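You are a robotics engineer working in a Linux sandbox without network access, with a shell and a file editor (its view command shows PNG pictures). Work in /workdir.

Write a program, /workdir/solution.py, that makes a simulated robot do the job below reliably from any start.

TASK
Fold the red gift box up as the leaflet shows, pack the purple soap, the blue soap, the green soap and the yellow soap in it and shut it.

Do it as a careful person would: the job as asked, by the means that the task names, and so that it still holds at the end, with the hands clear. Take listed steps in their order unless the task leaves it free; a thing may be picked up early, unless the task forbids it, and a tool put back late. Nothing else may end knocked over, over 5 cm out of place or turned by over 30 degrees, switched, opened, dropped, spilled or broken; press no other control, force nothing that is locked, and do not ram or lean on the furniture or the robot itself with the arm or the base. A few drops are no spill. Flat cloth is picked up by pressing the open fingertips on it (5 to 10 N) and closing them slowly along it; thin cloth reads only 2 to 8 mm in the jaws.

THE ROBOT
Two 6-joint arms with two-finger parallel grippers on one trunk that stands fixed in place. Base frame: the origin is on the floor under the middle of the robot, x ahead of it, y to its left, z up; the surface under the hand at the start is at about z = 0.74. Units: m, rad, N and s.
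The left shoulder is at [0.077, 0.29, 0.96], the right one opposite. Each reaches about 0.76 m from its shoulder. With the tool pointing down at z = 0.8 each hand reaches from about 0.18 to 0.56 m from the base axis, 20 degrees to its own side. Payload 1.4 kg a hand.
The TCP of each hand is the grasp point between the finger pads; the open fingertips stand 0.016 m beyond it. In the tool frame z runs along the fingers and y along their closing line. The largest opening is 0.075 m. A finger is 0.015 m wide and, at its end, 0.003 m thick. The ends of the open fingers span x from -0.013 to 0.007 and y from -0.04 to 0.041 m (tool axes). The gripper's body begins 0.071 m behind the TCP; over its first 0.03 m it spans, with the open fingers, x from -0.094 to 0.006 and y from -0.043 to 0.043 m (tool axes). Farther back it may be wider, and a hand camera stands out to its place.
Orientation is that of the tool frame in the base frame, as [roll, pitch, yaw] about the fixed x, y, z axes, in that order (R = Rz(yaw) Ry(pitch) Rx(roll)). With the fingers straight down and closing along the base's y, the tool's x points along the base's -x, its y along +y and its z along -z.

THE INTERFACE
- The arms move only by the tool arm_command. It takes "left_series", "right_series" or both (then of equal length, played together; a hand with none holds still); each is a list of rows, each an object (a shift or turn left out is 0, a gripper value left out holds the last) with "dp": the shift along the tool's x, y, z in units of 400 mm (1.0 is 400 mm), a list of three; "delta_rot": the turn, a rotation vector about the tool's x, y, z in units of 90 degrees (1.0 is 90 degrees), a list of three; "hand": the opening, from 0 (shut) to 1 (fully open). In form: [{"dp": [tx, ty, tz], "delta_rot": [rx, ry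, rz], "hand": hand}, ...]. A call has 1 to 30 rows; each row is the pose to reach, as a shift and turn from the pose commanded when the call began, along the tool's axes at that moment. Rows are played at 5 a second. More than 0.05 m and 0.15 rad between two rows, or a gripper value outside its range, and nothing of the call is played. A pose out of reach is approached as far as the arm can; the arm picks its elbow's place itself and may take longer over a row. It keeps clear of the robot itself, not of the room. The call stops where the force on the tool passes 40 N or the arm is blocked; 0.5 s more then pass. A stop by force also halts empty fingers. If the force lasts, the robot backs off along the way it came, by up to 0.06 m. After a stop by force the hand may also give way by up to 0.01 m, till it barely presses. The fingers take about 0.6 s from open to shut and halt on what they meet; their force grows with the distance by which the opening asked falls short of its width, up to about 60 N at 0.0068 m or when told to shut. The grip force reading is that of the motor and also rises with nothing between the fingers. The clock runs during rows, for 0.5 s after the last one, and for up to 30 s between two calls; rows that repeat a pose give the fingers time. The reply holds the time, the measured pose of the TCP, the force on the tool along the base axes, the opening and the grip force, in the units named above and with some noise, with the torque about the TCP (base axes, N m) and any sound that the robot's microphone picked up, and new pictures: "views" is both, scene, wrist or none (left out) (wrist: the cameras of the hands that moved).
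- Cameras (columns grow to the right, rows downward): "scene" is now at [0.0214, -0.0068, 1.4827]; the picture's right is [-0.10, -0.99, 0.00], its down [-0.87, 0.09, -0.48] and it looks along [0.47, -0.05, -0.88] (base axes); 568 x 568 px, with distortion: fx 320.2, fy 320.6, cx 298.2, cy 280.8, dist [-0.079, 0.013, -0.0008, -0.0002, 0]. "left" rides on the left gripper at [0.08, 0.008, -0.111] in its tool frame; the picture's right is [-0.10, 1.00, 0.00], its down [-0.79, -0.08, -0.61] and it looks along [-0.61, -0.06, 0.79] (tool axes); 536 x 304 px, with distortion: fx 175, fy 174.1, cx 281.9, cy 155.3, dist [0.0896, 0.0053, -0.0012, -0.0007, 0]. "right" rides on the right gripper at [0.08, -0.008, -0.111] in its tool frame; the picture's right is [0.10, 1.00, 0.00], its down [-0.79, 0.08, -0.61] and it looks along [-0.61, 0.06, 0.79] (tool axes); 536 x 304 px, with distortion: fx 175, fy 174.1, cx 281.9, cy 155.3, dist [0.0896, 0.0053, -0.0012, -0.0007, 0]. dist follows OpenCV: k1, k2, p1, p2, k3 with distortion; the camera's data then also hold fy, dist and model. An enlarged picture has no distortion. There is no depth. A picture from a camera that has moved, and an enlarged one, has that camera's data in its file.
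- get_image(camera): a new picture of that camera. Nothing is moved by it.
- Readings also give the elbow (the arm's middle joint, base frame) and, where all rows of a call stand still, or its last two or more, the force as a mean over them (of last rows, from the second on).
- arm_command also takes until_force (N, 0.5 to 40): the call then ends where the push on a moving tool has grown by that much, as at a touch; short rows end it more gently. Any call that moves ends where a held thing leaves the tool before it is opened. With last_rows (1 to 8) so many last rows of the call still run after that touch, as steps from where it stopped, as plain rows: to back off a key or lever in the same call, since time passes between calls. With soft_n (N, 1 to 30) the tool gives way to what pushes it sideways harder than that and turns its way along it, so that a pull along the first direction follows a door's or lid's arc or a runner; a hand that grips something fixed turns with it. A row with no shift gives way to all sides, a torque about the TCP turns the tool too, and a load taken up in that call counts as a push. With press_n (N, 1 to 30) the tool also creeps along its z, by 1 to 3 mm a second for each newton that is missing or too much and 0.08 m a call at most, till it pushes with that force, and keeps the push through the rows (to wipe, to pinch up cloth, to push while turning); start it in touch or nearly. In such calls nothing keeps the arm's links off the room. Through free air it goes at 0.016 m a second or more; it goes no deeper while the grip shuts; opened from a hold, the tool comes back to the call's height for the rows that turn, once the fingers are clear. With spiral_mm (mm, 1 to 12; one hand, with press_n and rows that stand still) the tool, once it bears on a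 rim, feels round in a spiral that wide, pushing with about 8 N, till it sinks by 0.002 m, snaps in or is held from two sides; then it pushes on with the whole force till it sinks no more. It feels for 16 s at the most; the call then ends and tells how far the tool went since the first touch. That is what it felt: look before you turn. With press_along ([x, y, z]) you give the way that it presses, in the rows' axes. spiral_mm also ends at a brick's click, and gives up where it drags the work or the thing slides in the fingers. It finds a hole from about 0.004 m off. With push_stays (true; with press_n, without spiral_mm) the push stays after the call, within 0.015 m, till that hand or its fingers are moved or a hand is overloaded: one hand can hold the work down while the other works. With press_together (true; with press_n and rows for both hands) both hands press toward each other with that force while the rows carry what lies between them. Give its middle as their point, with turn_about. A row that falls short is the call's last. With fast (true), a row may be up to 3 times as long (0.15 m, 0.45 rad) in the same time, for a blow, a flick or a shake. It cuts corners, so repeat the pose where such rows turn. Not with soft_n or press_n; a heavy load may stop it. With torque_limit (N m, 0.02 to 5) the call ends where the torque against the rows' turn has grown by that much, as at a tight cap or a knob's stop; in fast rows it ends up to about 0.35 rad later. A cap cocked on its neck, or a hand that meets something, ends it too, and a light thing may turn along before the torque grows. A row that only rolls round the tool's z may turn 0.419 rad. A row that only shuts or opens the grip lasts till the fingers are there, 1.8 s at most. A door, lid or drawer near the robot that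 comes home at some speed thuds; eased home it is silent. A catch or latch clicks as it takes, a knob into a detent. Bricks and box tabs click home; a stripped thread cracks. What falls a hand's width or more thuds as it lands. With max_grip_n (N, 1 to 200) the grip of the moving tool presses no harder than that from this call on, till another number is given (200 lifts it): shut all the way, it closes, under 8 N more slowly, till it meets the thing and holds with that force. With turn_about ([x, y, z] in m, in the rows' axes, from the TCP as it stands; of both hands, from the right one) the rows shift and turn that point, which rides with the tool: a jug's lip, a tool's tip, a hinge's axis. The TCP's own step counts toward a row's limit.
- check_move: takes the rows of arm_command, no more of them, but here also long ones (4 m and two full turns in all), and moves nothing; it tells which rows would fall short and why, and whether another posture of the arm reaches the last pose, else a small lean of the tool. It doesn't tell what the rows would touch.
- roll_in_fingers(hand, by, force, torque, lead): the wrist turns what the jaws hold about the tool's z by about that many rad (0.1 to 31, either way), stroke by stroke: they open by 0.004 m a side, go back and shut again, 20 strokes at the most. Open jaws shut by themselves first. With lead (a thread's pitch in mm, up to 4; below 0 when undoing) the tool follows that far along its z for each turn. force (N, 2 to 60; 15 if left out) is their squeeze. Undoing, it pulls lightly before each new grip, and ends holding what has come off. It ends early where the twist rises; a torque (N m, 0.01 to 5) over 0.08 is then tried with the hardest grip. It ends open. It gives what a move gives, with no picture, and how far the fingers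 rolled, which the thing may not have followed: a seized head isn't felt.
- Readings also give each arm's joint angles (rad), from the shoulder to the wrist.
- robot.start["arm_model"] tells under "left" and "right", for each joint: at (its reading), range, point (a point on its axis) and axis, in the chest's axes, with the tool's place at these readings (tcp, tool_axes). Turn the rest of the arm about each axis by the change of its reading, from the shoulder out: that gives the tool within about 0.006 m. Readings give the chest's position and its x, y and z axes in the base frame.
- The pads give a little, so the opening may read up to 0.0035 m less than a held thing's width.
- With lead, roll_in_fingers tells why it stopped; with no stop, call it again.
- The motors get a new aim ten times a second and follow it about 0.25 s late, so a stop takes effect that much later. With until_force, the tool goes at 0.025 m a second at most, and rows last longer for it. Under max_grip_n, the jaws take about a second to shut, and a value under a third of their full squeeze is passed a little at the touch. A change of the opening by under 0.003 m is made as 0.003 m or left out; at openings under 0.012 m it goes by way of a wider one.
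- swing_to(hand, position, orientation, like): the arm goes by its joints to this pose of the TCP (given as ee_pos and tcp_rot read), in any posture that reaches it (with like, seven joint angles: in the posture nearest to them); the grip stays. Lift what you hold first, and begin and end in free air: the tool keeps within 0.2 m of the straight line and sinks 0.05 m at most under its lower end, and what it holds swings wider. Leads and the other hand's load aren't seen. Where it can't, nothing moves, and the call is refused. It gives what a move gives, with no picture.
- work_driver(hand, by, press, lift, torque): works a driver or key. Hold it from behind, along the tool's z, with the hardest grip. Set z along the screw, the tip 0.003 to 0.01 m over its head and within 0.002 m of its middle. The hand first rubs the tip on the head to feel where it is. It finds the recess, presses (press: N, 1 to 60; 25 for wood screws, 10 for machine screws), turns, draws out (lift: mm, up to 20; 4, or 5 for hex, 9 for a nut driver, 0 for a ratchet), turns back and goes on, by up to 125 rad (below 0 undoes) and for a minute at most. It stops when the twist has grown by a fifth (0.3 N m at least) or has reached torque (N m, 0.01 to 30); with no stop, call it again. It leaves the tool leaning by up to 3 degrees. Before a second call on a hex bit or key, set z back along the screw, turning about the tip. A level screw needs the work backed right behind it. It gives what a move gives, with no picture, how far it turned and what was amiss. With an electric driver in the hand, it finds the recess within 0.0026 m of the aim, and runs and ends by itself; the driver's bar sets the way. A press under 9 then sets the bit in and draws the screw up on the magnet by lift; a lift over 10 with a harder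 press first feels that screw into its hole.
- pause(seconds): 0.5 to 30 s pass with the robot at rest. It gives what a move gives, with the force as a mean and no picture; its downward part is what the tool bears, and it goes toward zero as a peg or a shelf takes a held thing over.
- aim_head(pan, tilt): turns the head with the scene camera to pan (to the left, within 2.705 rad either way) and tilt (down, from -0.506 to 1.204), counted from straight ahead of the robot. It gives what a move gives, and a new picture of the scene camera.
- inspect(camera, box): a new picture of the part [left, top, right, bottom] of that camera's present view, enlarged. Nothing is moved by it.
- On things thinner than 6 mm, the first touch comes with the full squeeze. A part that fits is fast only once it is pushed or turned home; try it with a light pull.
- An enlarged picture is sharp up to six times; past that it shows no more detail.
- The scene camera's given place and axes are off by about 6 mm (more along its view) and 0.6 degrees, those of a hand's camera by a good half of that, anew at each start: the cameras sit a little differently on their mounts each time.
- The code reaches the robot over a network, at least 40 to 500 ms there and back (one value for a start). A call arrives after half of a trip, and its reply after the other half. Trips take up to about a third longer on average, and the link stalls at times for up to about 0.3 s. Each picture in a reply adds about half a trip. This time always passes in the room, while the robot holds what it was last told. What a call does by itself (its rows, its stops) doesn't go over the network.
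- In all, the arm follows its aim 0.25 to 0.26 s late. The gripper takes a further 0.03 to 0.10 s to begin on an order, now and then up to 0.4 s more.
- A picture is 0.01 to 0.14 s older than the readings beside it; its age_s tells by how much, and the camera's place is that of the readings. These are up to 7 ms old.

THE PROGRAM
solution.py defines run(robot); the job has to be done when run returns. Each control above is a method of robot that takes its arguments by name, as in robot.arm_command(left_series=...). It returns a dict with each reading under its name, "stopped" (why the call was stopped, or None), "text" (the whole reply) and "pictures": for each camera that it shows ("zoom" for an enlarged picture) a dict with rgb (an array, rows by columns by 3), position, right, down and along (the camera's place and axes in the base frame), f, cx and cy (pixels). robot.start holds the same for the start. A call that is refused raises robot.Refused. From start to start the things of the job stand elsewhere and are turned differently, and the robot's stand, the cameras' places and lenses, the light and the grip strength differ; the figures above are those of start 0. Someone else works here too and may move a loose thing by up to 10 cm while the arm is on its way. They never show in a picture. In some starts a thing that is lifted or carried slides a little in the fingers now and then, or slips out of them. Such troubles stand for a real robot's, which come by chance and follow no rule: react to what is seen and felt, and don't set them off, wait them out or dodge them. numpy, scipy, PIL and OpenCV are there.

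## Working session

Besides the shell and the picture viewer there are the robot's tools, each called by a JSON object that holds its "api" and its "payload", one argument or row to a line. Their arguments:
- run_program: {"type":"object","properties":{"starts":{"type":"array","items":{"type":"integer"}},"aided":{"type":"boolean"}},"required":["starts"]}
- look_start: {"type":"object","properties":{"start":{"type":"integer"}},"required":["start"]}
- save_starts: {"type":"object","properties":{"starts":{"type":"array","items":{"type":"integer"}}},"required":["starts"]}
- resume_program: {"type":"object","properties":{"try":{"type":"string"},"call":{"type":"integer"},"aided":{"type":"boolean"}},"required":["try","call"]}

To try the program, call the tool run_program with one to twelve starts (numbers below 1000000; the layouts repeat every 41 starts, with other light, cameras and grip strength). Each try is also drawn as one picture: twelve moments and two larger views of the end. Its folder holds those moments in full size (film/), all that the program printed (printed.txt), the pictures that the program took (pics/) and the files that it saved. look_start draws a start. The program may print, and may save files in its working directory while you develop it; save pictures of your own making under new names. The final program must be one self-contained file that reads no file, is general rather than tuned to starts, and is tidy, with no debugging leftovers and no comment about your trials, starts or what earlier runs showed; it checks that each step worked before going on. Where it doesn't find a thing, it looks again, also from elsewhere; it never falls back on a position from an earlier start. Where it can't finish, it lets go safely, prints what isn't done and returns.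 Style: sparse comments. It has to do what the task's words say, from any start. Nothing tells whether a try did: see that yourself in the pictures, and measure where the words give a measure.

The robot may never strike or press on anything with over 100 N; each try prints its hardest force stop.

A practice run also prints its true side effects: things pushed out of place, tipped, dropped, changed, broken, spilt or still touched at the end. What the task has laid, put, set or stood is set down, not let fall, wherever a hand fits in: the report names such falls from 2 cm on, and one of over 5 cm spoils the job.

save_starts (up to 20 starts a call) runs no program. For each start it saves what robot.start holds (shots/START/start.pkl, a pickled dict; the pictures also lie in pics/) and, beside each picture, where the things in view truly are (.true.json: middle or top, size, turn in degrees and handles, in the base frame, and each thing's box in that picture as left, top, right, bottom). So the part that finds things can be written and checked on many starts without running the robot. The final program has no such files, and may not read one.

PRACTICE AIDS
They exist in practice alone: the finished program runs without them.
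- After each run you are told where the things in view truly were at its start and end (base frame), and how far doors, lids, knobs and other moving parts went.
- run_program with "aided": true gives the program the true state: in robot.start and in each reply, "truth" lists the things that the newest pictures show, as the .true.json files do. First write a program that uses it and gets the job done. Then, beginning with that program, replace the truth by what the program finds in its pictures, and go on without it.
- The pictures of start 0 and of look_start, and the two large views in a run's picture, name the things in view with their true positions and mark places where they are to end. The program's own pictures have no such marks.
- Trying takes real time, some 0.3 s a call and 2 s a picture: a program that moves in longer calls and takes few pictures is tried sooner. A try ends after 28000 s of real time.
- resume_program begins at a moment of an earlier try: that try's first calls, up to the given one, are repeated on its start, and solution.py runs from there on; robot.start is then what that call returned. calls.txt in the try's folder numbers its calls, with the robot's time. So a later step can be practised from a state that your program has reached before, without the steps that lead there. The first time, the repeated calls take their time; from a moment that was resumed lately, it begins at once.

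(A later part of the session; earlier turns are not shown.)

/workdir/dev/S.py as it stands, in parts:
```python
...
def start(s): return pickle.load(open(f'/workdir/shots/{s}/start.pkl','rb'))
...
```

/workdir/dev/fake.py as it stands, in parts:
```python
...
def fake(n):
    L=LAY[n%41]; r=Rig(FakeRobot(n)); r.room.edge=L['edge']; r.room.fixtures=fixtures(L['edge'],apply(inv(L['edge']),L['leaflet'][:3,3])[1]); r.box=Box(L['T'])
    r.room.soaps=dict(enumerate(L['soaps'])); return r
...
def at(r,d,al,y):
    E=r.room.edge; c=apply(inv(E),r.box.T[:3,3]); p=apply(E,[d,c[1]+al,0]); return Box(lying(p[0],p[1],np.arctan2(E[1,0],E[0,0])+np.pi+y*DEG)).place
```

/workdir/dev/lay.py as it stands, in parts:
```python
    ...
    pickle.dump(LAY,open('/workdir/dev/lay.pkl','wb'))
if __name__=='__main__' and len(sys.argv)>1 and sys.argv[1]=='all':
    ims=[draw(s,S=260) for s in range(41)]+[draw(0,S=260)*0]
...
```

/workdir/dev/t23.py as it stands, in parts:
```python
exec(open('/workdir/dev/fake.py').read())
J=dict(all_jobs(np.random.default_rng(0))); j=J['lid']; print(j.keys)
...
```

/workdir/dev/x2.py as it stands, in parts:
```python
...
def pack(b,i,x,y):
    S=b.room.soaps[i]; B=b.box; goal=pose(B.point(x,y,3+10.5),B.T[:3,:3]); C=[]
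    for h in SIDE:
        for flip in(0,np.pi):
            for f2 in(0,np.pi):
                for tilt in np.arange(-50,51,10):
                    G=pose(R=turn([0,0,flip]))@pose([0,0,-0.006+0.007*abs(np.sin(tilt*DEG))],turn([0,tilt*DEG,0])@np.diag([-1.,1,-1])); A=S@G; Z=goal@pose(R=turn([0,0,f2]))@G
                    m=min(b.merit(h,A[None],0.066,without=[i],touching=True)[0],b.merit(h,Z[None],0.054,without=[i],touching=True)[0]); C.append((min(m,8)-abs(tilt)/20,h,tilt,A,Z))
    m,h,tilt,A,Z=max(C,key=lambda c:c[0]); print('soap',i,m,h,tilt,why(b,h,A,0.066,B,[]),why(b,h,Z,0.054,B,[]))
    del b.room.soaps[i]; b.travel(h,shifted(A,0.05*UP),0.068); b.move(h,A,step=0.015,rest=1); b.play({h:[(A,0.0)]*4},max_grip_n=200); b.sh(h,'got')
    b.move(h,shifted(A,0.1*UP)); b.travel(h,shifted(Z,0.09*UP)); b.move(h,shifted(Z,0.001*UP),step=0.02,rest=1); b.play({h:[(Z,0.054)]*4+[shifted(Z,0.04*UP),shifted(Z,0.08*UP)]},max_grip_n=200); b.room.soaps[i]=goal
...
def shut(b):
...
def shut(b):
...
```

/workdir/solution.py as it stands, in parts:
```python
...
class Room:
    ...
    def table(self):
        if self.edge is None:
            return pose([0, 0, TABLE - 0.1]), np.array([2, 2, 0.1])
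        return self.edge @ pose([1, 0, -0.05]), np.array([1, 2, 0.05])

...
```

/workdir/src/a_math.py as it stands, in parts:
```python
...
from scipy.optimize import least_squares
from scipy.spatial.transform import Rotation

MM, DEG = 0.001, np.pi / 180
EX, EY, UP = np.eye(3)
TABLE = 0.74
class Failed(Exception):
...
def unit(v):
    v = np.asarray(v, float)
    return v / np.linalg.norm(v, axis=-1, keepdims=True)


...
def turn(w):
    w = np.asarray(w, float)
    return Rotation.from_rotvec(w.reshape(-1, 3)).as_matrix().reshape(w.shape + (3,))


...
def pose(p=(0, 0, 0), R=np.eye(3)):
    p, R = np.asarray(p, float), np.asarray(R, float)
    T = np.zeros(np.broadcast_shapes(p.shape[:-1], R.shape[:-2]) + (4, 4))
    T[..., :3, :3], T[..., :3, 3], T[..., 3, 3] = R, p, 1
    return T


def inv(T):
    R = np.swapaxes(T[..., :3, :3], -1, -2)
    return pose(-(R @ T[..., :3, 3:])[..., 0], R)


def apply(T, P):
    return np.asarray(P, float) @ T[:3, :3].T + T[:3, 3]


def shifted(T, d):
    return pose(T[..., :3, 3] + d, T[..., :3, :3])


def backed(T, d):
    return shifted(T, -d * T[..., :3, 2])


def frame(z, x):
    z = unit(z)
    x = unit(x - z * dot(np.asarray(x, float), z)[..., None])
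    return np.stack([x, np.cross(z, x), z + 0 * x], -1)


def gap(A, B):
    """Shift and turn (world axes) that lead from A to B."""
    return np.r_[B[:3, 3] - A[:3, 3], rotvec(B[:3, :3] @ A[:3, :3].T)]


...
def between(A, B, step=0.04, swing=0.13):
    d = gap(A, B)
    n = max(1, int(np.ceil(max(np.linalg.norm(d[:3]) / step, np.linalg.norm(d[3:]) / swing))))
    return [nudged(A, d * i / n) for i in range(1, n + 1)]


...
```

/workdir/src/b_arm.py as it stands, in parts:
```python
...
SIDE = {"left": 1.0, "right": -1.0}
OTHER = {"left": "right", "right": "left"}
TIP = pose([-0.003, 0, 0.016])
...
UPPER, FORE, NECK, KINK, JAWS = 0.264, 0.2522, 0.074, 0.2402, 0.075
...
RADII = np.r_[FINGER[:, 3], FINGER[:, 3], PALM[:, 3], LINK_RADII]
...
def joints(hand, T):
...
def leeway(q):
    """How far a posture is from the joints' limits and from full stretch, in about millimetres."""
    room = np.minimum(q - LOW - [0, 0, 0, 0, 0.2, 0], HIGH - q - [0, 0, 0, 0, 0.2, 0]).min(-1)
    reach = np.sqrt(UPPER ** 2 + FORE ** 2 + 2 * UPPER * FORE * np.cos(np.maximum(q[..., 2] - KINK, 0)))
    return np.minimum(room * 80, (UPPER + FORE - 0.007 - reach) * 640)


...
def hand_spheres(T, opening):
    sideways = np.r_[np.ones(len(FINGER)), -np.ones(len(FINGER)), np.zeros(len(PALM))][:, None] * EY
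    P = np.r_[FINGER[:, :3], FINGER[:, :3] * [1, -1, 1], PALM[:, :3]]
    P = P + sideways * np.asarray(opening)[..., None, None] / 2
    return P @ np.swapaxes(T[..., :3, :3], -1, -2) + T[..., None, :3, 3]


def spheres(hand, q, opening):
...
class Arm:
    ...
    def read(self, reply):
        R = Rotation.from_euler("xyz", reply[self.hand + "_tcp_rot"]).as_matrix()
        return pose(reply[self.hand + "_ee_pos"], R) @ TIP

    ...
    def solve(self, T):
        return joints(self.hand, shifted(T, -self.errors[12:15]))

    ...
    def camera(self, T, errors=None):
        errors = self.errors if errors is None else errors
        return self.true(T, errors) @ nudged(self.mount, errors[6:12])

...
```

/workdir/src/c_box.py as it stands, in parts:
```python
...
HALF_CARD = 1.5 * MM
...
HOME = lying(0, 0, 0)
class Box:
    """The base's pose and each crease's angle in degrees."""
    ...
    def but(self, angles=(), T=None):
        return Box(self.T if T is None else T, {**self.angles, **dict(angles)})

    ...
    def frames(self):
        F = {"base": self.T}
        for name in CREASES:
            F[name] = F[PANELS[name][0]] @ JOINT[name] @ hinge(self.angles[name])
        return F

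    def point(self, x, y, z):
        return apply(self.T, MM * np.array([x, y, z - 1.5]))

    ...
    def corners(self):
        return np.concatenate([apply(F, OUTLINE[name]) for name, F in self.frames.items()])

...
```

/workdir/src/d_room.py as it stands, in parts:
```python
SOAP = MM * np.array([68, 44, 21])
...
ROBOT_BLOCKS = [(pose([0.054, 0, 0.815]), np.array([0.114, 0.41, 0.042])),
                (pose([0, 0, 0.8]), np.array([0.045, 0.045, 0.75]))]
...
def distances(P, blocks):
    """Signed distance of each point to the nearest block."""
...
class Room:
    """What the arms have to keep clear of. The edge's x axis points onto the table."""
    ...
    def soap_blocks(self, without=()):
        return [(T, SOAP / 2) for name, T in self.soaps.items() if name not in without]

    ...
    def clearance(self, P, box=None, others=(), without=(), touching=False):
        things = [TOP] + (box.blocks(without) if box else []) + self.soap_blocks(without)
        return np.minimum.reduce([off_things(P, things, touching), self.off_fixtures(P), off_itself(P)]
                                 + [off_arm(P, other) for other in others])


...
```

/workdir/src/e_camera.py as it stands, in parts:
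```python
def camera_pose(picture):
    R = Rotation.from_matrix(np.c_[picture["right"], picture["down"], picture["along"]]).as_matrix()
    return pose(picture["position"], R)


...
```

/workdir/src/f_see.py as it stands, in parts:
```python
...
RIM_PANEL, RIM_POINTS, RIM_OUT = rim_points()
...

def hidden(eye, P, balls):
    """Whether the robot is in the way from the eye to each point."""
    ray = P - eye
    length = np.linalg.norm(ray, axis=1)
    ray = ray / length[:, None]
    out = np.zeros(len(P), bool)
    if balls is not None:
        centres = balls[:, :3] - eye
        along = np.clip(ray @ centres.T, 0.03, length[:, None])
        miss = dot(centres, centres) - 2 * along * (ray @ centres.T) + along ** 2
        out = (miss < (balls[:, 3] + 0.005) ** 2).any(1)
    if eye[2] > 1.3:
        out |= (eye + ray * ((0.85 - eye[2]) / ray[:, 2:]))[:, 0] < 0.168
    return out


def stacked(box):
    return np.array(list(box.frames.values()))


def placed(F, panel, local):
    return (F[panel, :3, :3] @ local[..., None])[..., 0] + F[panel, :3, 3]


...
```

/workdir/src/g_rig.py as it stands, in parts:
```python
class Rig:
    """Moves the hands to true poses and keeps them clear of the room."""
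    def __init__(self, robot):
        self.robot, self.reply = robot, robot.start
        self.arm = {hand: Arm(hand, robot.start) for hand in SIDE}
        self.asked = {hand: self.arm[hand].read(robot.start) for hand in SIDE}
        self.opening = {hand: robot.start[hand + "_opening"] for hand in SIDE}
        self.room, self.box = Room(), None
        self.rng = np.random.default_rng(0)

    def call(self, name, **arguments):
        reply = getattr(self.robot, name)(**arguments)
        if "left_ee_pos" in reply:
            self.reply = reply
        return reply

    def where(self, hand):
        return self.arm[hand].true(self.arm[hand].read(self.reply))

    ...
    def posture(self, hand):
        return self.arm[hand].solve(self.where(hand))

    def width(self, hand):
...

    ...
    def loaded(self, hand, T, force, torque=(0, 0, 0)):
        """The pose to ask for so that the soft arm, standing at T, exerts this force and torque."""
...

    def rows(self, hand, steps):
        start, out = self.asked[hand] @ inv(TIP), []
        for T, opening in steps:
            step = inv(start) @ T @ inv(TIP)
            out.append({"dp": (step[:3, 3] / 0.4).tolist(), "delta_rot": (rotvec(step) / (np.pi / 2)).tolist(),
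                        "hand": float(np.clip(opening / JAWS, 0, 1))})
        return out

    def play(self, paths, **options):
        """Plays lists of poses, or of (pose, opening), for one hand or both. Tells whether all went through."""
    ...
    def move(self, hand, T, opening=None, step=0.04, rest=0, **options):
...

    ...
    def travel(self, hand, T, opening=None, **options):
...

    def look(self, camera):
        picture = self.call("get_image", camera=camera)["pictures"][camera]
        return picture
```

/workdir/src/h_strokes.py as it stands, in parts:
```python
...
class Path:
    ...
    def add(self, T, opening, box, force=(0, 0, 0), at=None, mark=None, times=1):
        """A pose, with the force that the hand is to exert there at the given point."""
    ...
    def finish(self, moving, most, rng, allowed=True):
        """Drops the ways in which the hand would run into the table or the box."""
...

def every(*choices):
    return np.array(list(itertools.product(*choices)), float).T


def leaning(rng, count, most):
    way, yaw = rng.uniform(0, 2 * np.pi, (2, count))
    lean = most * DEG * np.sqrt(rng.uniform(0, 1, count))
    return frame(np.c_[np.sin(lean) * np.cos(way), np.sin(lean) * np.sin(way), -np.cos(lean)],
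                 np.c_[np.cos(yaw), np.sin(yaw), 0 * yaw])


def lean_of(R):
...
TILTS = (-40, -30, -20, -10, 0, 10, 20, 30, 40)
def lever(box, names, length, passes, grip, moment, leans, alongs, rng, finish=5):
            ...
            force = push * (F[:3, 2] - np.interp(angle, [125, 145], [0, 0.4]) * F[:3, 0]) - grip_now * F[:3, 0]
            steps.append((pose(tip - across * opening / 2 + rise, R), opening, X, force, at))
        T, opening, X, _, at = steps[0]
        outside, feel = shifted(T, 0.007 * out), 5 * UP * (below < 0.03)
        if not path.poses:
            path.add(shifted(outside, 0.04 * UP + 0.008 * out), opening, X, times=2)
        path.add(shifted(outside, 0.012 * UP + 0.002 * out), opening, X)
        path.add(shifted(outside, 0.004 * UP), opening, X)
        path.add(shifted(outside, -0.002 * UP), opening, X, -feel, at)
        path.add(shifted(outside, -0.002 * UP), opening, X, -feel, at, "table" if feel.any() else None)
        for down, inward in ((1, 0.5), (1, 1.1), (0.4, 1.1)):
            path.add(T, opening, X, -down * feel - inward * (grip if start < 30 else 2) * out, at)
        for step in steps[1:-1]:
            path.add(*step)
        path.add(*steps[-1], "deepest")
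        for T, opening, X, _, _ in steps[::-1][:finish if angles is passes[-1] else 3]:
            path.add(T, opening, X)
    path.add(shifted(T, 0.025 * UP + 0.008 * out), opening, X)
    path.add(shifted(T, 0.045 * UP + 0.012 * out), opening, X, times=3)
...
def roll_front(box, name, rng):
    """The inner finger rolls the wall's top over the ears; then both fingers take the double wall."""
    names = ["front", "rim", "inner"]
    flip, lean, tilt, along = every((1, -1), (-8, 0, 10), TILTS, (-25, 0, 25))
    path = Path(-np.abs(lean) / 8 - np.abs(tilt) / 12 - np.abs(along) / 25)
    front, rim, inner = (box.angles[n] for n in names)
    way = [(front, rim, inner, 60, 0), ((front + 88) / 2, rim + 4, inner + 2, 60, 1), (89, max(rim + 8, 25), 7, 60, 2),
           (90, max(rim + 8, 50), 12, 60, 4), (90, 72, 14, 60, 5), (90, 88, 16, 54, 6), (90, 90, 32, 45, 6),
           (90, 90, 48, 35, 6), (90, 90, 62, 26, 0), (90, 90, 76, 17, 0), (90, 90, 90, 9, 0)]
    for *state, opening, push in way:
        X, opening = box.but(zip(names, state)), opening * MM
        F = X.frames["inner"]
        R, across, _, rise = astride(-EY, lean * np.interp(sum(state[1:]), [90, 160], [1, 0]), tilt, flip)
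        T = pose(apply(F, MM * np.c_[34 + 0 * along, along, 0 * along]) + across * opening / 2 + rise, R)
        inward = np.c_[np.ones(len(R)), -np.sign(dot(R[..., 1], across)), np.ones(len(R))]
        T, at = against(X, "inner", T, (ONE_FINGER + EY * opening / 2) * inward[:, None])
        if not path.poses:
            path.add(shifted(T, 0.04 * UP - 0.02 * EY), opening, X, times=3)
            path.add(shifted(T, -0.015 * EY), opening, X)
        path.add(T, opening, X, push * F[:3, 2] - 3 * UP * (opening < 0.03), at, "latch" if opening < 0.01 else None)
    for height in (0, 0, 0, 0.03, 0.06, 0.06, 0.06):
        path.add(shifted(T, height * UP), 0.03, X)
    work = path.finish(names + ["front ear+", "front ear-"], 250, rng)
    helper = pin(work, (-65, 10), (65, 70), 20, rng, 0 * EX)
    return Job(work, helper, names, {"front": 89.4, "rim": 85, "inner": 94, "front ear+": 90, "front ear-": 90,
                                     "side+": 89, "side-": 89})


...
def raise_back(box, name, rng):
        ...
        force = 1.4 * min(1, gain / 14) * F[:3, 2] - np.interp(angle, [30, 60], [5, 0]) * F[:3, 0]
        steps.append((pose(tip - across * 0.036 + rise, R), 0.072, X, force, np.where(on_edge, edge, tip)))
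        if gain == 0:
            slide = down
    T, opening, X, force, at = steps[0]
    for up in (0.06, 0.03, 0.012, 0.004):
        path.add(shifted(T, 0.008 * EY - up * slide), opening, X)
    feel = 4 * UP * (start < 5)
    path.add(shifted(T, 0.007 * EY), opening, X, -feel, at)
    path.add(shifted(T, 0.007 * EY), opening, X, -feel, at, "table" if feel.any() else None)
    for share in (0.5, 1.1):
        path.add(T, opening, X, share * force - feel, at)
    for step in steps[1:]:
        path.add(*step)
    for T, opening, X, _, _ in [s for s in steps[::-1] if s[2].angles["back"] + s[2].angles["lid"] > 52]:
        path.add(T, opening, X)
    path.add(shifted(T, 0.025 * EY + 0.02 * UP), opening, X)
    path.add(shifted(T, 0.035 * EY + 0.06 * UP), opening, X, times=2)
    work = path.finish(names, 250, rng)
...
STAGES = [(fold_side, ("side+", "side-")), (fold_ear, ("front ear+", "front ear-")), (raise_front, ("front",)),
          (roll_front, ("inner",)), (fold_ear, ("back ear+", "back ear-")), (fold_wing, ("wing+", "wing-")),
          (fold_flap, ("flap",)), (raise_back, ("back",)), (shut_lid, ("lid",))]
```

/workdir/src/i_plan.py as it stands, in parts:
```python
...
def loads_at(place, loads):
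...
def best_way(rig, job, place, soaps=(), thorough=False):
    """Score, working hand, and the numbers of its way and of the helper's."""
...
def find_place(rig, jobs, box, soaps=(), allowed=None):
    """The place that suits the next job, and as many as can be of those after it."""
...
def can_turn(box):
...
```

```bash
cd /workdir; python - <<'EOF'
p='/workdir/src/h_strokes.py'; s=open(p).read()
old=s[s.index('''        path.add(T, opening, X, push * F[:3, 2] - 3 * UP'''):s.index('''    work = path.finish(names + ["front ear+"''')]
new='''        path.add(T, opening, X, push * F[:3, 2], at, "rolled" if opening < 0.02 else None)
    X = box.but(zip(names, (90, 90, 90)))
    T = pose(X.point(0, -83.2, 21) - along[:, None] * MM * EX * np.sign(-F[0, 1]) + rise, R)
    path.add(T, 0, X, times=7)
    for depth, press in ((0.002, 4), (0.005, 8), (0.008, 10), (0.009, 10)):
        path.add(shifted(T, -depth * UP), 0, X, -press * UP, mark="latch" if depth > 0.008 else None)
    for height in (-0.005, -0.005, -0.005, 0.02, 0.05, 0.05, 0.05):
        path.add(shifted(T, height * UP), 0.03, X)
'''.replace('''- along[:, None] * MM * EX * np.sign(-F[0, 1])''','''+ along[:, None] * MM * F[:3, 1]''')
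s=s.replace(old,new).replace(''', (90, 90, 76, 17, 0), (90, 90, 90, 9, 0)]''',''', (90, 90, 76, 17, 0)]''')
s=s.replace('''    path.add(shifted(T, 0.007 * EY), opening, X, -feel, at)
    path.add(shifted(T, 0.007 * EY), opening, X, -feel, at, "table" if feel.any() else None)
''','''    path.add(shifted(T, 0.007 * EY - 0.002 * UP), opening, X, -feel, at, "table" if feel.any() else None, 2)
''')
s=s.replace('''        path.add(shifted(outside, -0.002 * UP), opening, X, -feel, at)
        path.add(shifted(outside, -0.002 * UP), opening, X, -feel, at, "table" if feel.any() else None)
''','''        path.add(shifted(outside, -0.002 * UP), opening, X, -feel, at, "table" if feel.any() else None, 2)
''')
open(p,'w').write(s)
p='/workdir/src/g_rig.py'; s=open(p).read()
s=s.replace('''            self.reply = reply
''','''            self.reply = reply
        self.clicks += str(reply.get("heard", "")).count("click")
''').replace("self.room, self.box = Room(), None","self.room, self.box, self.clicks = Room(), None, 0\n        self.eye = camera_pose(robot.start[\"pictures\"][\"scene\"])")
s=s[:s.index('    def look(self')]+'''    def stand_aside(self, *hands):
        """Takes the hands where they hide least of the work from the head's camera."""
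        sights = np.concatenate([self.box.corners()] + [np.tile(T[:3, 3], (5, 1)) for T in self.room.soaps.values()])
        for hand in hands or sorted(SIDE, key=lambda hand: -self.where(hand)[2, 3]):
            way, reach, z = every(np.arange(-10, 100, 15) * DEG, (0.16, 0.22, 0.28), (0.95, 1.02, 1.09))
            out = np.c_[np.cos(way), SIDE[hand] * np.sin(way), 0 * way]
            poses = pose([0.06, 0.3 * SIDE[hand], 0] + out * reach[:, None] + UP * z[:, None], frame(-UP, -out))
            q = self.arm[hand].solve(poses)
            hides = [hidden(self.eye[:3, 3], sights, np.c_[P, RADII + 0.03], False).mean() for P in spheres(hand, q, JAWS)]
            value = np.minimum(self.merit(hand, poses, JAWS), 30) - 100 * np.array(hides) - 9 * (np.abs(way) < 0.3)
            best = np.argmax(value - 4 * np.abs(q - self.posture(hand)).max(1))
            if np.abs(q[best] - self.posture(hand)).max() > 0.1:
                self.travel(hand, poses[best])

    def back_off(self, *hands):
        """Lets go and lifts the hands straight up from wherever they have got to."""
        for hand in hands:
            T = self.where(hand)
            opening = min(JAWS, self.width(hand) + 0.012) if self.width(hand) > 0.002 else 0
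            self.play({hand: [(T, opening)] * 3 + [shifted(backed(T, d), 2 * d * UP) for d in (0.005, 0.012, 0.02)]},
                      max_grip_n=200)
'''
open(p,'w').write(s)
p='/workdir/src/f_see.py'; s=open(p).read()
s=s.replace('def hidden(eye, P, balls):','def hidden(eye, P, balls, plate=True):').replace("    if eye[2] > 1.3:","    if plate and eye[2] > 1.3:")
open(p,'w').write(s)
p='/workdir/src/a_math.py'; s=open(p).read()
s=s.rstrip()+'''


def every(*choices):
    return np.array(list(itertools.product(*choices)), float).T


'''
open(p,'w').write(s)
p='/workdir/src/h_strokes.py'; s=open(p).read()
s=s.replace('''def every(*choices):
    return np.array(list(itertools.product(*choices)), float).T


''','')
open(p,'w').write(s)
EOF
cat > src/k_fold.py <<'EOF'
def perform(rig, job, hand, way, helpers_way):
    """Plays a job with both hands, unless the box has moved by the time they are ready."""
    place, series = rig.box.place, {}
    for who, path, k in ((OTHER[hand], job.helper, helpers_way), (hand, job.work, way)):
        series[who] = place @ path.poses[k], loads_at(place, path.loads[k]), path.openings
        if not rig.travel(who, series[who][0][0], path.openings[0]):
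            return rig.back_off(who)
    if not box_still_there(rig, hand):
        return
    done, lift = 1, 0.0
    for end, mark in [*job.work.marks.items(), (len(job.work.boxes), None)]:
        rows = {}
        for who, (poses, loads, openings) in series.items():
            poses = shifted(poses, lift * UP * (who == hand))
            rows[who] = list(zip(rig.loaded(who, poses, loads[:, :3], loads[:, 3:]), openings))[done:end]
        if mark == "latch":
            del rows[OTHER[hand]]
        if not rig.play(rows, max_grip_n=9 if mark == "latch" else 200):
            return rig.back_off(hand, OTHER[hand])
        if mark == "table":
            lift = np.clip(rig.where(hand)[2, 3] - series[hand][0][end - 1][2, 3] - 0.002, -0.006, 0.006)
        done = end
    rig.box = rig.box.but(job.after)


def slide(rig, hand, start, shift, press):
    """Shut fingertips press on a flat thing and draw it along the table."""
    drag = 0.4 * press * unit(shift)
    rig.travel(hand, shifted(start, 0.03 * UP), 0)
    rows = [shifted(start, 0.012 * UP), shifted(start, 0.003 * UP)]
    rows += [rig.loaded(hand, start, -share * press * UP) for share in (0.5, 1, 1)]
    end = shifted(start, shift)
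    rows += [rig.loaded(hand, T, drag - press * UP) for T in between(start, end, 0.012) + [end]]
    rows += [rig.loaded(hand, end, -press * UP), end, shifted(end, 0.015 * UP), shifted(end, 0.04 * UP)]
    if not rig.play({hand: rows}):
        rig.back_off(hand)
    rig.stand_aside(hand)


def resting(points, R):
    """Poses in which the lowest corner of the shut fingertips just touches these points."""
    return pose(points + UP * (np.abs(R[:, 2, :2]) @ [0.007, 0.003])[:, None], R)


def drag_blank(rig, goal):
    shift = goal[:3, 3] - rig.box.place[:3, 3]
    spots = rig.rng.uniform(-1, 1, (800, 1)) * 0.04 * unit(shift) + rig.box.point(0, 0, 3)
    poses = resting(spots, leaning(rig.rng, len(spots), 45))
    options = []
    for hand in SIDE:
        merit = np.minimum(*(rig.merit(hand, shifted(poses, d), 0, touching=True) for d in (0 * shift, shift)))
        value = np.minimum(merit, 12) - lean_of(poses) / 8
        options.append((value.max(), hand, np.argmax(value)))
    _, hand, k = max(options)
    slide(rig, hand, poses[k], shift, 11)
    rig.box = rig.box.but(T=goal @ HOME)


def ways_between(start, goal):
    """Ways for the box to slide: straight, or with the turn made earlier or later."""
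    d = gap(start, goal)
    n = int(max(np.linalg.norm(d[:3]) / 0.02, abs(d[5]) / 0.07)) + 4
    t = np.linspace(0, 1, n)
    return [pose(start[:3, 3] + np.outer(shift, d[:3]), turn(np.outer(spin, d[3:])) @ start[:3, :3])
            for shift, spin in ((t, t), (t, t ** 3), (t ** 3, t), (t ** 0.4, t ** 4), (t ** 4, t ** 0.4))]


def rim_of(box):
    return placed(stacked(box), RIM_PANEL, RIM_POINTS)[::3]


def way_for_box(room, box, goal, soaps):
    """The clearest of those ways and its clearance."""
    rim = rim_of(box.but(T=HOME))
    blocks = room.fixtures + ROBOT_BLOCKS[1:] + list(soaps)
    ways = ways_between(box.place, goal)
    spare = [min(0.015, distances(np.array([apply(T, rim) for T in way[1:]]), blocks).min()) for way in ways]
    return ways[np.argmax(spare)], max(spare)


def wall_grips(box):
    """Ways to take the box at HOME by an upright wall."""
    grips, likings = [], []
    flip, tilt, along = every((1, -1), TILTS, (-0.04, 0, 0.04))
    for name in ("side+", "side-", "front") if box.angles["inner"] > 70 else ("side+", "side-"):
        if 55 < box.angles[name] < 110:
            F = box.but(T=HOME).frames[name]
            R = frame(-F[:3, 0], flip[:, None] * F[:3, 1]) @ turn(tilt[:, None] * DEG * EY)
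            height = 0.027 + 0.007 * np.abs(np.sin(tilt * DEG))
            grips.append(pose(apply(F, np.c_[height, along, 0 * along + 0.0034 * (name == "front")]), R))
            likings.append(-np.abs(tilt) / 15 - np.abs(along) * 20)
    return np.concatenate(grips), np.concatenate(likings)


def tow_box(rig, goal):
    """Takes the box by a wall and slides it as far toward the goal as one hand can."""
    way = way_for_box(rig.room, rig.box, goal, rig.room.soap_blocks())[0]
    grips, liking = wall_grips(rig.box)
    options = []
    for hand in SIDE:
        merit = rig.merit(hand, shifted(way[0] @ grips, 0.04 * UP), 0.03)
        for n, place in enumerate(way):
            box = rig.box.but(T=place @ HOME)
            merit = np.minimum(merit, rig.merit(hand, place @ grips, 0.025, box, touching=True) + 3)
            value = np.where(merit > 2, np.minimum(merit, 10) + liking + 40 * n / len(way), -99)
            options.append((value.max(), hand, np.argmax(value), n))
    value, hand, k, n = max(options)
    if value < -90 or n < 1:
        raise Failed("no hand can move the box")
    first, last = way[0] @ grips[k], way[n] @ grips[k]
    rig.travel(hand, shifted(first, 0.04 * UP), 0.025)
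    if box_still_there(rig, hand):
        rows = [shifted(first, 0.02 * UP), first, first] + [(first, 0)] * 3 + list(way[1:n + 1] @ grips[k])
        rows += [last] * 2 + [(last, 0.022)] * 3 + [shifted(last, 0.02 * UP), shifted(last, 0.045 * UP)]
        if not rig.play({hand: rows}):
            rig.back_off(hand)
        rig.box = rig.box.but(T=way[n] @ HOME)
    rig.stand_aside(hand)


def move_box(rig, goal):
    for _ in range(4):
        d = gap(rig.box.place, goal)
        if np.linalg.norm(d[:2]) < 0.006 and (abs(d[5]) < 2.5 * DEG or not can_turn(rig.box)):
            return
        (tow_box if can_turn(rig.box) else drag_blank)(rig, goal)
        see_box(rig)


def nominal_jobs():
    box, jobs = Box(HOME), {}
    for make, names in STAGES:
        for name in names:
            jobs[name] = make(box, name, np.random.default_rng(0))
            box = box.but(jobs[name].after)
    return jobs


def plan_places(rig, jobs):
    """Goes through all jobs in thought, as if the soaps were not there. Gives each job's place
    and the points that the box and the fingers will pass."""
    box, places, passed, names = rig.box, {}, [], list(jobs)
    while names:
        pair = [name for name in names[:2] if name[:-1] == names[0][:-1]]
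        ways = {name: best_way(rig, jobs[name], box.place, thorough=True) for name in pair}
        name = next((name for name in pair if ways[name][0] >= GOOD), None)
        if name is None:
            name = names[0]
            place = find_place(rig, [jobs[name] for name in names], box)
            if place is None:
                raise Failed(f"there is no place on the table where the {name} can be folded")
            passed += [apply(T, rim_of(box.but(T=HOME))) for T in way_for_box(rig.room, box, place, ())[0]]
            box = box.but(T=place @ HOME)
            ways[name] = best_way(rig, jobs[name], place, thorough=True)
        job, (_, _, way, helpers_way) = jobs[name], ways[name]
        for path, k in ((job.work, way), (job.helper, helpers_way)):
            P = hand_spheres(box.place @ path.poses[k], path.openings).reshape(-1, 3)
            passed.append(P[P[:, 2] < TABLE + 0.04])
        passed.append(rim_of(box))
        places[name], box = box.place, box.but(job.after)
        names.remove(name)
    passed = np.concatenate(passed)
    return places, passed[passed[:, 2] < TABLE + 0.04]
EOF
cat > src/l_soap.py <<'EOF'
SPOTS = [(x, y) for y in (42, -25) for x in (-37, 37)]
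OPEN_FOR_SOAP, SHUT_ON_SOAP, OFF_SOAP = 0.07, 0.03, 0.055


def soap_grips():
    """Poses of a hand in a soap's axes; the jaws close across its width."""
    flip, tilt, along = every((0, 180), range(-49, 50, 7), (-0.013, 0, 0.013))
    R = turn(flip[:, None] * DEG * UP) @ turn(tilt[:, None] * DEG * EY) @ np.diag([-1.0, 1, -1])
    height = -0.005 + 0.007 * np.abs(np.sin(tilt * DEG))
    return pose(np.c_[along, 0 * along, height], R), -np.abs(tilt) / 14 - np.abs(along) * 100


def stances(T, rolls, pitches=(0,)):
    """A soap at T, also tipped a little with one edge still down."""
    roll, pitch = every(rolls, pitches) * DEG
    R = turn(roll[:, None] * EX) @ turn(pitch[:, None] * EY)
    return T @ pose(UP * (np.abs(R[:, 2]) @ SOAP / 2 - SOAP[2] / 2)[:, None], R), -(np.abs(roll) + np.abs(pitch)) * 12


def soap_points(T):
    return apply(T, every((-0.5, -0.17, 0.17, 0.5), (-0.5, 0, 0.5), (-0.5,)).T * SOAP)


def carry_way(rig, name, hand, first, last, grip):
    """The hand's poses from above the soap to above its goal, as low as is clear; or None."""
    arm = rig.arm[hand]
    ends = arm.solve(np.array([first, last]))
    poses = arm.at(np.linspace(*ends, int(np.abs(ends[1] - ends[0]).max() / 0.1 + np.linalg.norm(gap(first, last)[:3]) / 0.025) + 3))
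    under = np.array([soap_points(T) for T in poses @ inv(grip)])
    poses, under = shifted(poses, UP * (TABLE - under[..., 2].min(1))[:, None]), under - UP * (under[..., 2].min(1) - TABLE)[:, None, None]
    blocks = rig.box.blocks() + rig.room.soap_blocks([name]) + rig.room.fixtures
    heights = np.full(len(poses), np.inf)
    for height in (0.085, 0.064, 0.036, 0.015):
        clear = distances(under + height * UP, blocks).min(1) > 0.012 + 0.013 * (under[..., 2].min(1) + height < TABLE + 0.03)
        clear &= rig.merit(hand, shifted(poses, height * UP), SOAP[1], without=[name]) > 1
        heights[clear] = height
    if np.isinf(heights).any():
        return None
    heights = np.max([np.pad(heights, 2, "edge")[i:i + len(heights)] for i in range(5)], 0)
    return shifted(poses, heights[:, None] * UP)


def plan_carry(rig, name, goals, likings):
    """The best way to take a soap to one of these poses: the hand, its poses on the way and the goal."""
    grips, liking = soap_grips()
    starts, start_liking = stances(rig.room.soaps[name], (0, -11, 11))
    options = []
    for hand in SIDE:
        merit = rig.merit(hand, starts[:, None] @ grips, OPEN_FOR_SOAP, without=[name], touching=True)
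        value = np.where(merit > 0, np.minimum(merit, 8) + start_liking[:, None] + liking, -99)
        for g in np.argsort(-value.max(0))[:max(12, 3000 // len(goals))]:
            s = np.argmax(value[:, g])
            if value[s, g] < -90:
                break
            merit = rig.merit(hand, goals @ grips[g], OFF_SOAP, without=[name], touching=True)
            total = np.where(merit > 0, np.minimum(merit, 8) + likings + value[s, g], -99)
            options += [(total[k], hand, g, s, k) for k in np.argsort(-total)[:2] if total[k] > -90]
    for _, hand, g, s, k in sorted(options, reverse=True)[:25]:
        first, last = starts[s] @ grips[g], goals[k] @ grips[g]
        way = carry_way(rig, name, hand, first, last, grips[g])
        if way is not None:
            return hand, first, way, last, goals[k]
    return None


def level(T, height):
    return pose(np.r_[T[:2, 3], height + SOAP[2] / 2], frame(UP, T[:3, 0]))


def carry(rig, name, hand, first, way, last, goal):
    def holding():
        return SOAP[1] - 0.007 < rig.width(hand) < SOAP[1] + 0.008

    rig.travel(hand, shifted(first, 0.05 * UP), OPEN_FOR_SOAP)
    if soap_still_there(rig, name, hand):
        down = between(shifted(first, 0.05 * UP), first, 0.015) + [first] + [(first, SHUT_ON_SOAP)] * 4
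        across = between(first, way[0], 0.015) + list(way[1:])
        lower = between(way[-1], shifted(last, 0.001 * UP), 0.012) + [last]
        if all(rig.play({hand: rows}) and holding() for rows in (down, across, lower)):
            rig.play({hand: [(last, OFF_SOAP)] * 4 + between(last, shifted(last, 0.07 * UP), 0.02)})
            rig.room.soaps[name] = level(goal, TABLE + 2 * HALF_CARD * in_tray(rig.box, goal))
        else:
            if holding():
                rig.move(hand, shifted(rig.where(hand), -0.08 * UP), step=0.008, until_force=12)
            rig.back_off(hand)
    rig.stand_aside(hand)
    see_soaps(rig)


def in_tray(box, T):
    return np.abs(apply(inv(box.T), T[:3, 3])[:2]).max() < 0.085


def packed(box, T):
    """Whether a soap lies flat in the tray and leaves room for the wings and the flap."""
    P = apply(inv(box.T), soap_points(T)) / MM
    return np.abs(P[:, 0]).max() < 78.5 and P[:, 1].min() > -64 and P[:, 1].max() < 83 and P[:, 2].max() < 8


def table_spots(rig, name, passed):
    """Poses on the table that are clear of the other soaps and of these points."""
    room = rig.room
    middle = apply(inv(room.edge), [0.4, 0, 0])[1]
    depth, along, yaw = every(np.arange(0.045, 0.42, 0.025), middle + np.arange(-0.7, 0.7, 0.025), np.arange(0, 180, 30) * DEG)
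    P = apply(room.edge, np.c_[depth, along, 0 * depth + SOAP[2] / 2])
    reach = np.min([np.hypot(P[:, 0] - 0.06, P[:, 1] - y) for y in (-0.3, 0.3)], 0)
    near = (reach < 0.66) & (P[:, 0] > 0.26) & (distances(P, room.fixtures) > 0.08)
    spots = pose(P[near], turn(yaw[near, None] * UP))
    P = np.array([soap_points(T) for T in spots])
    clear = cKDTree(passed[:, :2]).query(P[..., :2], distance_upper_bound=0.1)[0].min(1) > 0.022
    clear &= distances(P, room.soap_blocks([name])).min(1) > 0.028
    return spots[clear], reach[near][clear]


def set_down_elsewhere(rig, name, passed, toward):
    """Takes a soap to a free spot that is easy to reach and near the given point."""
    spots, reach = table_spots(rig, name, passed)
    liking = -np.maximum(reach - 0.48, 0) * 40 - np.linalg.norm(spots[:, :2, 3] - toward[:2], axis=1) * 15
    best = np.argsort(-liking)[:120]
    goals = np.concatenate([spots[best], spots[best] @ pose(R=turn(np.pi * UP))])
    plan = plan_carry(rig, name, goals, np.tile(liking[best], 2)) if len(best) else None
    if plan:
        carry(rig, name, *plan)
    return bool(plan)


def draw_nearer(rig, name):
    """Draws a soap that no hand can take hold of toward the robot."""
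    T, room = rig.room.soaps[name], rig.room
    R = leaning(rig.rng, 4000, 68)
    poses = resting(T[:3, 3] + UP * SOAP[2] / 2 + np.zeros((len(R), 3)), R)
    blocks = rig.box.blocks() + room.soap_blocks([name]) + room.fixtures
    options = []
    for hand in SIDE:
        merit = rig.merit(hand, poses, 0, touching=True)
        ways = np.argsort(-merit)[:60]
        shoulder = unit([0.06 - T[0, 3], 0.3 * SIDE[hand] - T[1, 3], 0])
        for angle, length in every(np.arange(-60, 61, 15) * DEG, (0.03, 0.06, 0.09, 0.12)).T:
            shift = length * turn(angle * UP) @ shoulder
            P = soap_points(T) + UP * 0.003 + np.linspace(0.3, 1, 6)[:, None, None] * shift
            if distances(P, blocks).min() > 0.012 and room.depth(T[:3, 3] + shift) > 0.05:
                both = np.minimum(merit[ways], rig.merit(hand, shifted(poses[ways], shift), 0, touching=True))
                if both.max() > 0:
                    options.append((min(both.max(), 8) + shift @ shoulder * 100, hand, ways[np.argmax(both)], tuple(shift)))
    if not options:
        return False
    _, hand, k, shift = max(options)
    slide(rig, hand, poses[k], np.array(shift), 7)
    room.soaps[name] = shifted(T, shift)
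    see_soaps(rig)
    return True


def clear_the_table(rig, passed, toward):
    """Moves the soaps that lie where the box or the fingers will pass."""
    for _ in range(16):
        tree = cKDTree(passed[:, :2])
        names = [name for name, T in rig.room.soaps.items() if tree.query(soap_points(T)[:, :2])[0].min() < 0.012]
        names.sort(key=lambda name: rig.room.soaps[name][0, 3])
        if not (any(set_down_elsewhere(rig, name, passed, toward) for name in names)
                or any(draw_nearer(rig, name) for name in names)):
            return


def free_spots(rig, name):
    """Poses in the tray that are clear of the other soaps, with how much they are liked."""
    box, goals, likings = rig.box, [], []
    for (x, y), flip in itertools.product(SPOTS, (0, np.pi)):
        T = pose(box.point(x, y, 3) + UP * SOAP[2] / 2, box.T[:3, :3] @ turn(flip * UP))
        if distances(soap_points(T) + 0.005 * UP, rig.room.soap_blocks([name])).min() > 0.002:
            poses, liking = stances(T, (0, -12, 12), (0, -9, 9, -18, 18))
            goals.append(poses)
            likings.append(liking)
    return (np.concatenate(goals), np.concatenate(likings)) if goals else None


def pack_one(rig, name):
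    spots = free_spots(rig, name)
    plan = spots and plan_carry(rig, name, *spots)
    if plan:
        carry(rig, name, *plan)
    return bool(plan)


def pack(rig):
    for _ in range(24):
        see_box(rig)
        names = [name for name, T in rig.room.soaps.items() if not packed(rig.box, T)]
        if not names:
            return
        names.sort(key=lambda name: np.linalg.norm(rig.room.soaps[name][:2, 3] - rig.box.T[:2, 3]))
        rim = rim_of(rig.box)
        around = np.r_[rim[rim[:, 2] < TABLE + 0.06], apply(rig.box.T, every(*[np.arange(-0.1, 0.11, 0.02)] * 2, (0,)).T)]
        if not (any(pack_one(rig, name) for name in names)
                or any(set_down_elsewhere(rig, name, around, rig.box.T[:3, 3]) for name in names)
                or any(draw_nearer(rig, name) for name in names)):
            break
    raise Failed("the soaps are not all in the box")


EOF
cat > src/m_main.py <<'EOF'
ENOUGH = {"side": 80, "front ear": 68, "front": 22, "back ear": 89, "wing": 88, "flap": 52}
MAKERS = {name: make for make, names in STAGES for name in names}


def folded(rig, name, tries):
    angles = rig.box.angles
    if name == "inner":
        return rig.clicks >= 2 and angles["rim"] + angles["inner"] > 160
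    if name == "back":
        return angles["back"] > 22
    if name == "lid":
        return angles["back"] > 80 and angles["back"] + angles["lid"] > 173
    return angles[name] >= ENOUGH[name.rstrip("+-")] - 3 * tries


def get_ready(rig, name, jobs, places):
    """Moves the box if the job can't be done well where it is. Returns the job and the way to do it."""
    for attempt in range(4):
        job = MAKERS[name](rig.box.but(T=HOME), name, np.random.default_rng(0))
        soaps = rig.room.soap_blocks([n for n, T in rig.room.soaps.items() if in_tray(rig.box, T)])
        score, *way = best_way(rig, job, rig.box.place, soaps, True)
        if score >= GOOD - 4 * attempt and way[0]:
            return job, way

        def allowed(place):
            return way_for_box(rig.room, rig.box, place, soaps)[1] > 0.003

        place = places[name]
        if attempt or not allowed(place) or best_way(rig, job, place, soaps, True)[0] < GOOD - 2:
            later = list(jobs)[list(jobs).index(name) + 1:]
            place = find_place(rig, [job] + [jobs[n] for n in later], rig.box, soaps, allowed)
        if place is not None:
            move_box(rig, place)
    raise Failed(f"there is no way to fold the {name}")


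def fold(rig, names, jobs, places):
    tries = dict.fromkeys(names, 0)
    for name in names:
        while not folded(rig, name, tries[name]):
            if tries[name] == 4:
                raise Failed(f"the {name} does not stay folded")
            job, way = get_ready(rig, name, jobs, places)
            tries[name] += 1
            perform(rig, job, *way)
            rig.stand_aside()
            see_box(rig, job.moving)


def do_the_job(rig):
    survey(rig)
    calibrate(rig)
    jobs = nominal_jobs()
    places, passed = plan_places(rig, jobs)
    clear_the_table(rig, passed, places["lid"][:3, 3])
    fold(rig, list(places)[:-1], jobs, places)
    get_ready(rig, "lid", jobs, places)
    pack(rig)
    fold(rig, ["lid"], jobs, places)


def run(robot):
    rig = Rig(robot)
    try:
        do_the_job(rig)
        print("The box is folded, packed and shut.")
    except (Failed, robot.Refused) as trouble:
        print(f"Not done: {trouble}.")
        rig.back_off(*SIDE)
EOF
sed -i 's/^from scipy.spatial.transform import Rotation/from scipy.spatial import cKDTree\nfrom scipy.spatial.transform import Rotation/' src/a_math.py
cat > dev/dry.py <<'EOF'
# kinematic dry run of the whole program: python dev/dry.py STARTS...
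exec(open('/workdir/dev/fake.py').read())
import time,traceback
short=lambda n:n.replace('front ear','fe').replace('back ear','be')
class Bot:
    class Refused(Exception): pass
    def __init__(s,n): s.start=start(n); s.r={k:v for k,v in s.start.items() if k!='pictures'}; s.rows=0; s.calls=0
    def arm_command(s,**k):
        r=dict(s.r,stopped=None,text='',heard='click click' if k.get('max_grip_n')==9 else ''); s.calls+=1
        for h in SIDE:
            S=k.get(h+'_series')
            if not S: continue
            assert 1<=len(S)<=30
            T0=pose(r[h+'_ee_pos'],Rotation.from_euler('xyz',r[h+'_tcp_rot']).as_matrix()); last=T0
            for row in S:
                T=T0@pose(np.array(row['dp'])*0.4,turn(np.array(row['delta_rot'])*np.pi/2)); d=gap(last,T); last=T
                assert np.linalg.norm(d[:3])<=0.05 and np.linalg.norm(d[3:])<=0.15,d
                if leeway(joints(h,T@TIP))<-4: OUT.append('REACH!')
            r[h+'_ee_pos']=T[:3,3]; r[h+'_tcp_rot']=Rotation.from_matrix(T[:3,:3]).as_euler('xyz'); w=S[-1]['hand']*JAWS; r[h+'_opening']=0.044 if abs(w-SHUT_ON_SOAP)<1e-6 and CARRY else w
        s.rows+=len(S); s.r=r; return r
CARRY=False; OUT=[]
def survey(rig):
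    f=fake(N); rig.room=f.room; rig.box=f.box; rig.stand_aside()
def calibrate(rig): pass
def see_box(rig,names=()): pass
def see_soaps(rig): pass
def box_still_there(rig,hand): return True
def soap_still_there(rig,name,hand): return True
def edge_xy(rig,p): return '%.0f,%.0f'%tuple((apply(inv(rig.room.edge),p)[:2]-[0,apply(inv(rig.room.edge),LAY[N%41]['T'][:3,3])[1]])*1e3)
def wrap_(name,f):
    old=globals()[name]
    def g(*a,**k):
        global CARRY
        OUT.append(f(*a,**k)); CARRY=name=='carry'; return old(*a,**k)
    globals()[name]=g
wrap_('perform',lambda rig,job,h,a,b:short(list(job.after)[0])+h[0].upper())
wrap_('tow_box',lambda rig,g:'tow[%s]'%edge_xy(rig,g[:3,3])); wrap_('drag_blank',lambda rig,g:'drag[%s]'%edge_xy(rig,g[:3,3]))
wrap_('carry',lambda rig,n,h,f,w,l,g:'%s%d%s(%s;%.0f/%.0f/%.0f)'%('PACK' if in_tray(rig.box,g) else 'park',n,h[0].upper(),'' if in_tray(rig.box,g) else edge_xy(rig,g[:3,3]),lean_of(f),lean_of(l),np.arccos(min(1,g[2,2]))/DEG))
wrap_('draw_nearer',lambda rig,n:'draw%d'%n)
JOBS=nominal_jobs(); nominal_jobs=lambda:JOBS
_mk={}
for _n,_f in list(MAKERS.items()): MAKERS[_n]=lambda box,name,rng:JOBS[name]
if __name__=='__main__':
  for N in map(int,sys.argv[1:]):
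    OUT.clear(); t=time.time(); b=Bot(N); rig=Rig(b)
    try: do_the_job(rig); OUT.append('OK')
    except Failed as e: OUT.append('FAILED '+str(e))
    print(N,' '.join(OUT),'| rows %d calls %d %.0fs'%(b.rows,b.calls,time.time()-t),flush=True)
    pickle.dump((rig.room,rig.box.T,rig.box.angles),open(f'/tmp/dry{N}.pkl','wb'))
EOF
export OMP_NUM_THREADS=1 OPENBLAS_NUM_THREADS=1; (python dev/dry.py 26 3 16 & python dev/dry.py 0 1 4; wait)
```

```text
Traceback (most recent call last):
  File "/workdir/dev/dry.py", line 46, in <module>
    try: do_the_job(rig); OUT.append('OK')
         ~~~~~~~~~~^^^^^
  File "/workdir/src/m_main.py", line 51, in do_the_job
    survey(rig)
    ~~~~~~^^^^^
  File "/workdir/dev/dry.py", line 23, in survey
    f=fake(N); rig.room=f.room; rig.box=f.box; rig.stand_aside()
                                               ~~~~~~~~~~~~~~~^^
  File "/workdir/src/g_rig.py", line 140, in stand_aside
    self.travel(hand, poses[best])
    ~~~~~~~~~~~^^^^^^^^^^^^^^^^^^^
  File "/workdir/src/g_rig.py", line 126, in travel
    return self.play({hand: [(T, opening) for T in path]}, **options)
           ~~~~~~~~~^^^^^^^^^^^^^^^^^^^^^^^^^^^^^^^^^^^^^^^^^^^^^^^^^
  File "/workdir/src/g_rig.py", line 69, in play
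    reply = self.call("arm_command", **{h + "_series": self.rows(h, part[h]) for h in paths}, **options)
  File "/workdir/src/g_rig.py", line 14, in call
    reply = getattr(self.robot, name)(**arguments)
  File "/workdir/dev/dry.py", line 20, in arm_command
    s.rows+=len(S); s.r=r; return r
            ~~~^^^
TypeError: object of type 'NoneType' has no len()
Traceback (most recent call last):
  File "/workdir/dev/dry.py", line 46, in <module>
    try: do_the_job(rig); OUT.append('OK')
         ~~~~~~~~~~^^^^^
  File "/workdir/src/m_main.py", line 51, in do_the_job
    survey(rig)
    ~~~~~~^^^^^
  File "/workdir/dev/dry.py", line 23, in survey
    f=fake(N); rig.room=f.room; rig.box=f.box; rig.stand_aside()
                                               ~~~~~~~~~~~~~~~^^
  File "/workdir/src/g_rig.py", line 140, in stand_aside
    self.travel(hand, poses[best])
    ~~~~~~~~~~~^^^^^^^^^^^^^^^^^^^
  File "/workdir/src/g_rig.py", line 126, in travel
    return self.play({hand: [(T, opening) for T in path]}, **options)
           ~~~~~~~~~^^^^^^^^^^^^^^^^^^^^^^^^^^^^^^^^^^^^^^^^^^^^^^^^^
  File "/workdir/src/g_rig.py", line 69, in play
    reply = self.call("arm_command", **{h + "_series": self.rows(h, part[h]) for h in paths}, **options)
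  File "/workdir/src/g_rig.py", line 14, in call
    reply = getattr(self.robot, name)(**arguments)
  File "/workdir/dev/dry.py", line 20, in arm_command
    s.rows+=len(S); s.r=r; return r
            ~~~^^^
TypeError: object of type 'NoneType' has no len()
```

```bash
cd /workdir; sed -i "s/s.rows+=len(S); s.r=r/s.rows+=len(k.get('left_series') or k['right_series']); s.r=r/" dev/dry.py; export OMP_NUM_THREADS=1 OPENBLAS_NUM_THREADS=1; (python dev/dry.py 26 3 16 & python dev/dry.py 0 1 4; wait) 2>&1 | tail -30
```

```text
/workdir/src/h_strokes.py:66: RuntimeWarning: invalid value encountered in arccos
  return np.arccos(-R[..., 2, 2]) / DEG
26 park1L(295,232;nan/0/0) side-L tow[170,0] side+L fe+L fe-L frontL frontL be+R be-R wing-R tow[195,0] wing+L flapR backR PACK1L(;0/nan/0) PACK0L(;7/7/0) PACK3L(;14/26/15) PACK2L(;0/nan/0) backR OK | rows 1714 calls 133 15s
0 park2R(45,244;0/0/0) park1L(195,394;0/0/0) park3L(70,344;11/0/0) park0L(295,344;14/14/0) drag[145,0] side+L side-R fe+L tow[145,0] fe-L frontL frontL be+R be-R tow[195,225] wing+L wing-R flapR backR PACK2L(;0/0/0) PACK0L(;13/7/0) PACK1L(;0/0/0) PACK3R(;49/49/0) backR OK | rows 1894 calls 152 22s
3 park0L(45,459;14/14/0) drag[145,45] side+L side-R fe+L fe-L frontL frontL be-R tow[145,225] be+R wing+L wing-R flapR backR PACK1L(;21/21/0) PACK0L(;14/14/0) PACK2R(;43/33/9) draw3 PACK3L(;28/16/22) backR OK | rows 1728 calls 135 20s
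1 park2L(45,366;0/0/0) park3L(45,466;14/14/0) park1L(345,241;49/49/0) side+L tow[145,-0] side-R fe+L fe-L frontL frontL be-R tow[145,225] be+R wing+L wing-R flapR backR PACK2L(;13/7/0) PACK0L(;36/26/9) PACK1L(;50/49/0) PACK3L(;14/13/22) backR OK | rows 1803 calls 144 20s
16 park0L(45,353;11/0/0) park1L(45,453;21/21/0) park3R(145,428;50/49/0) drag[120,45] side+L side-R fe+L fe-R frontL frontL tow[170,225] be+R be-R wing+L wing-R flapR backR tow[170,225] PACK0L(;7/7/0) PACK3L(;28/28/0) PACK1L(;14/26/15) draw2 PACK2R(;43/27/22) backR OK | rows 1970 calls 151 25s
/workdir/src/h_strokes.py:66: RuntimeWarning: invalid value encountered in arccos
  return np.arccos(-R[..., 2, 2]) / DEG
4 park2L(70,528;0/0/0) park0L(45,628;28/28/0) park3R(370,253;35/35/0) drag[145,225] side+L side-R fe+L REACH! REACH! REACH! REACH! REACH! REACH! REACH! REACH! REACH! REACH! tow[95,270] fe-L frontL frontL be+R be-R wing-R tow[145,270] wing+L flapR backR PACK3R(;30/39/15) PACK2L(;0/nan/0) PACK0L(;28/28/0) draw1 PACK1L(;11/nan/0) backR OK | rows 2035 calls 157 21s
```

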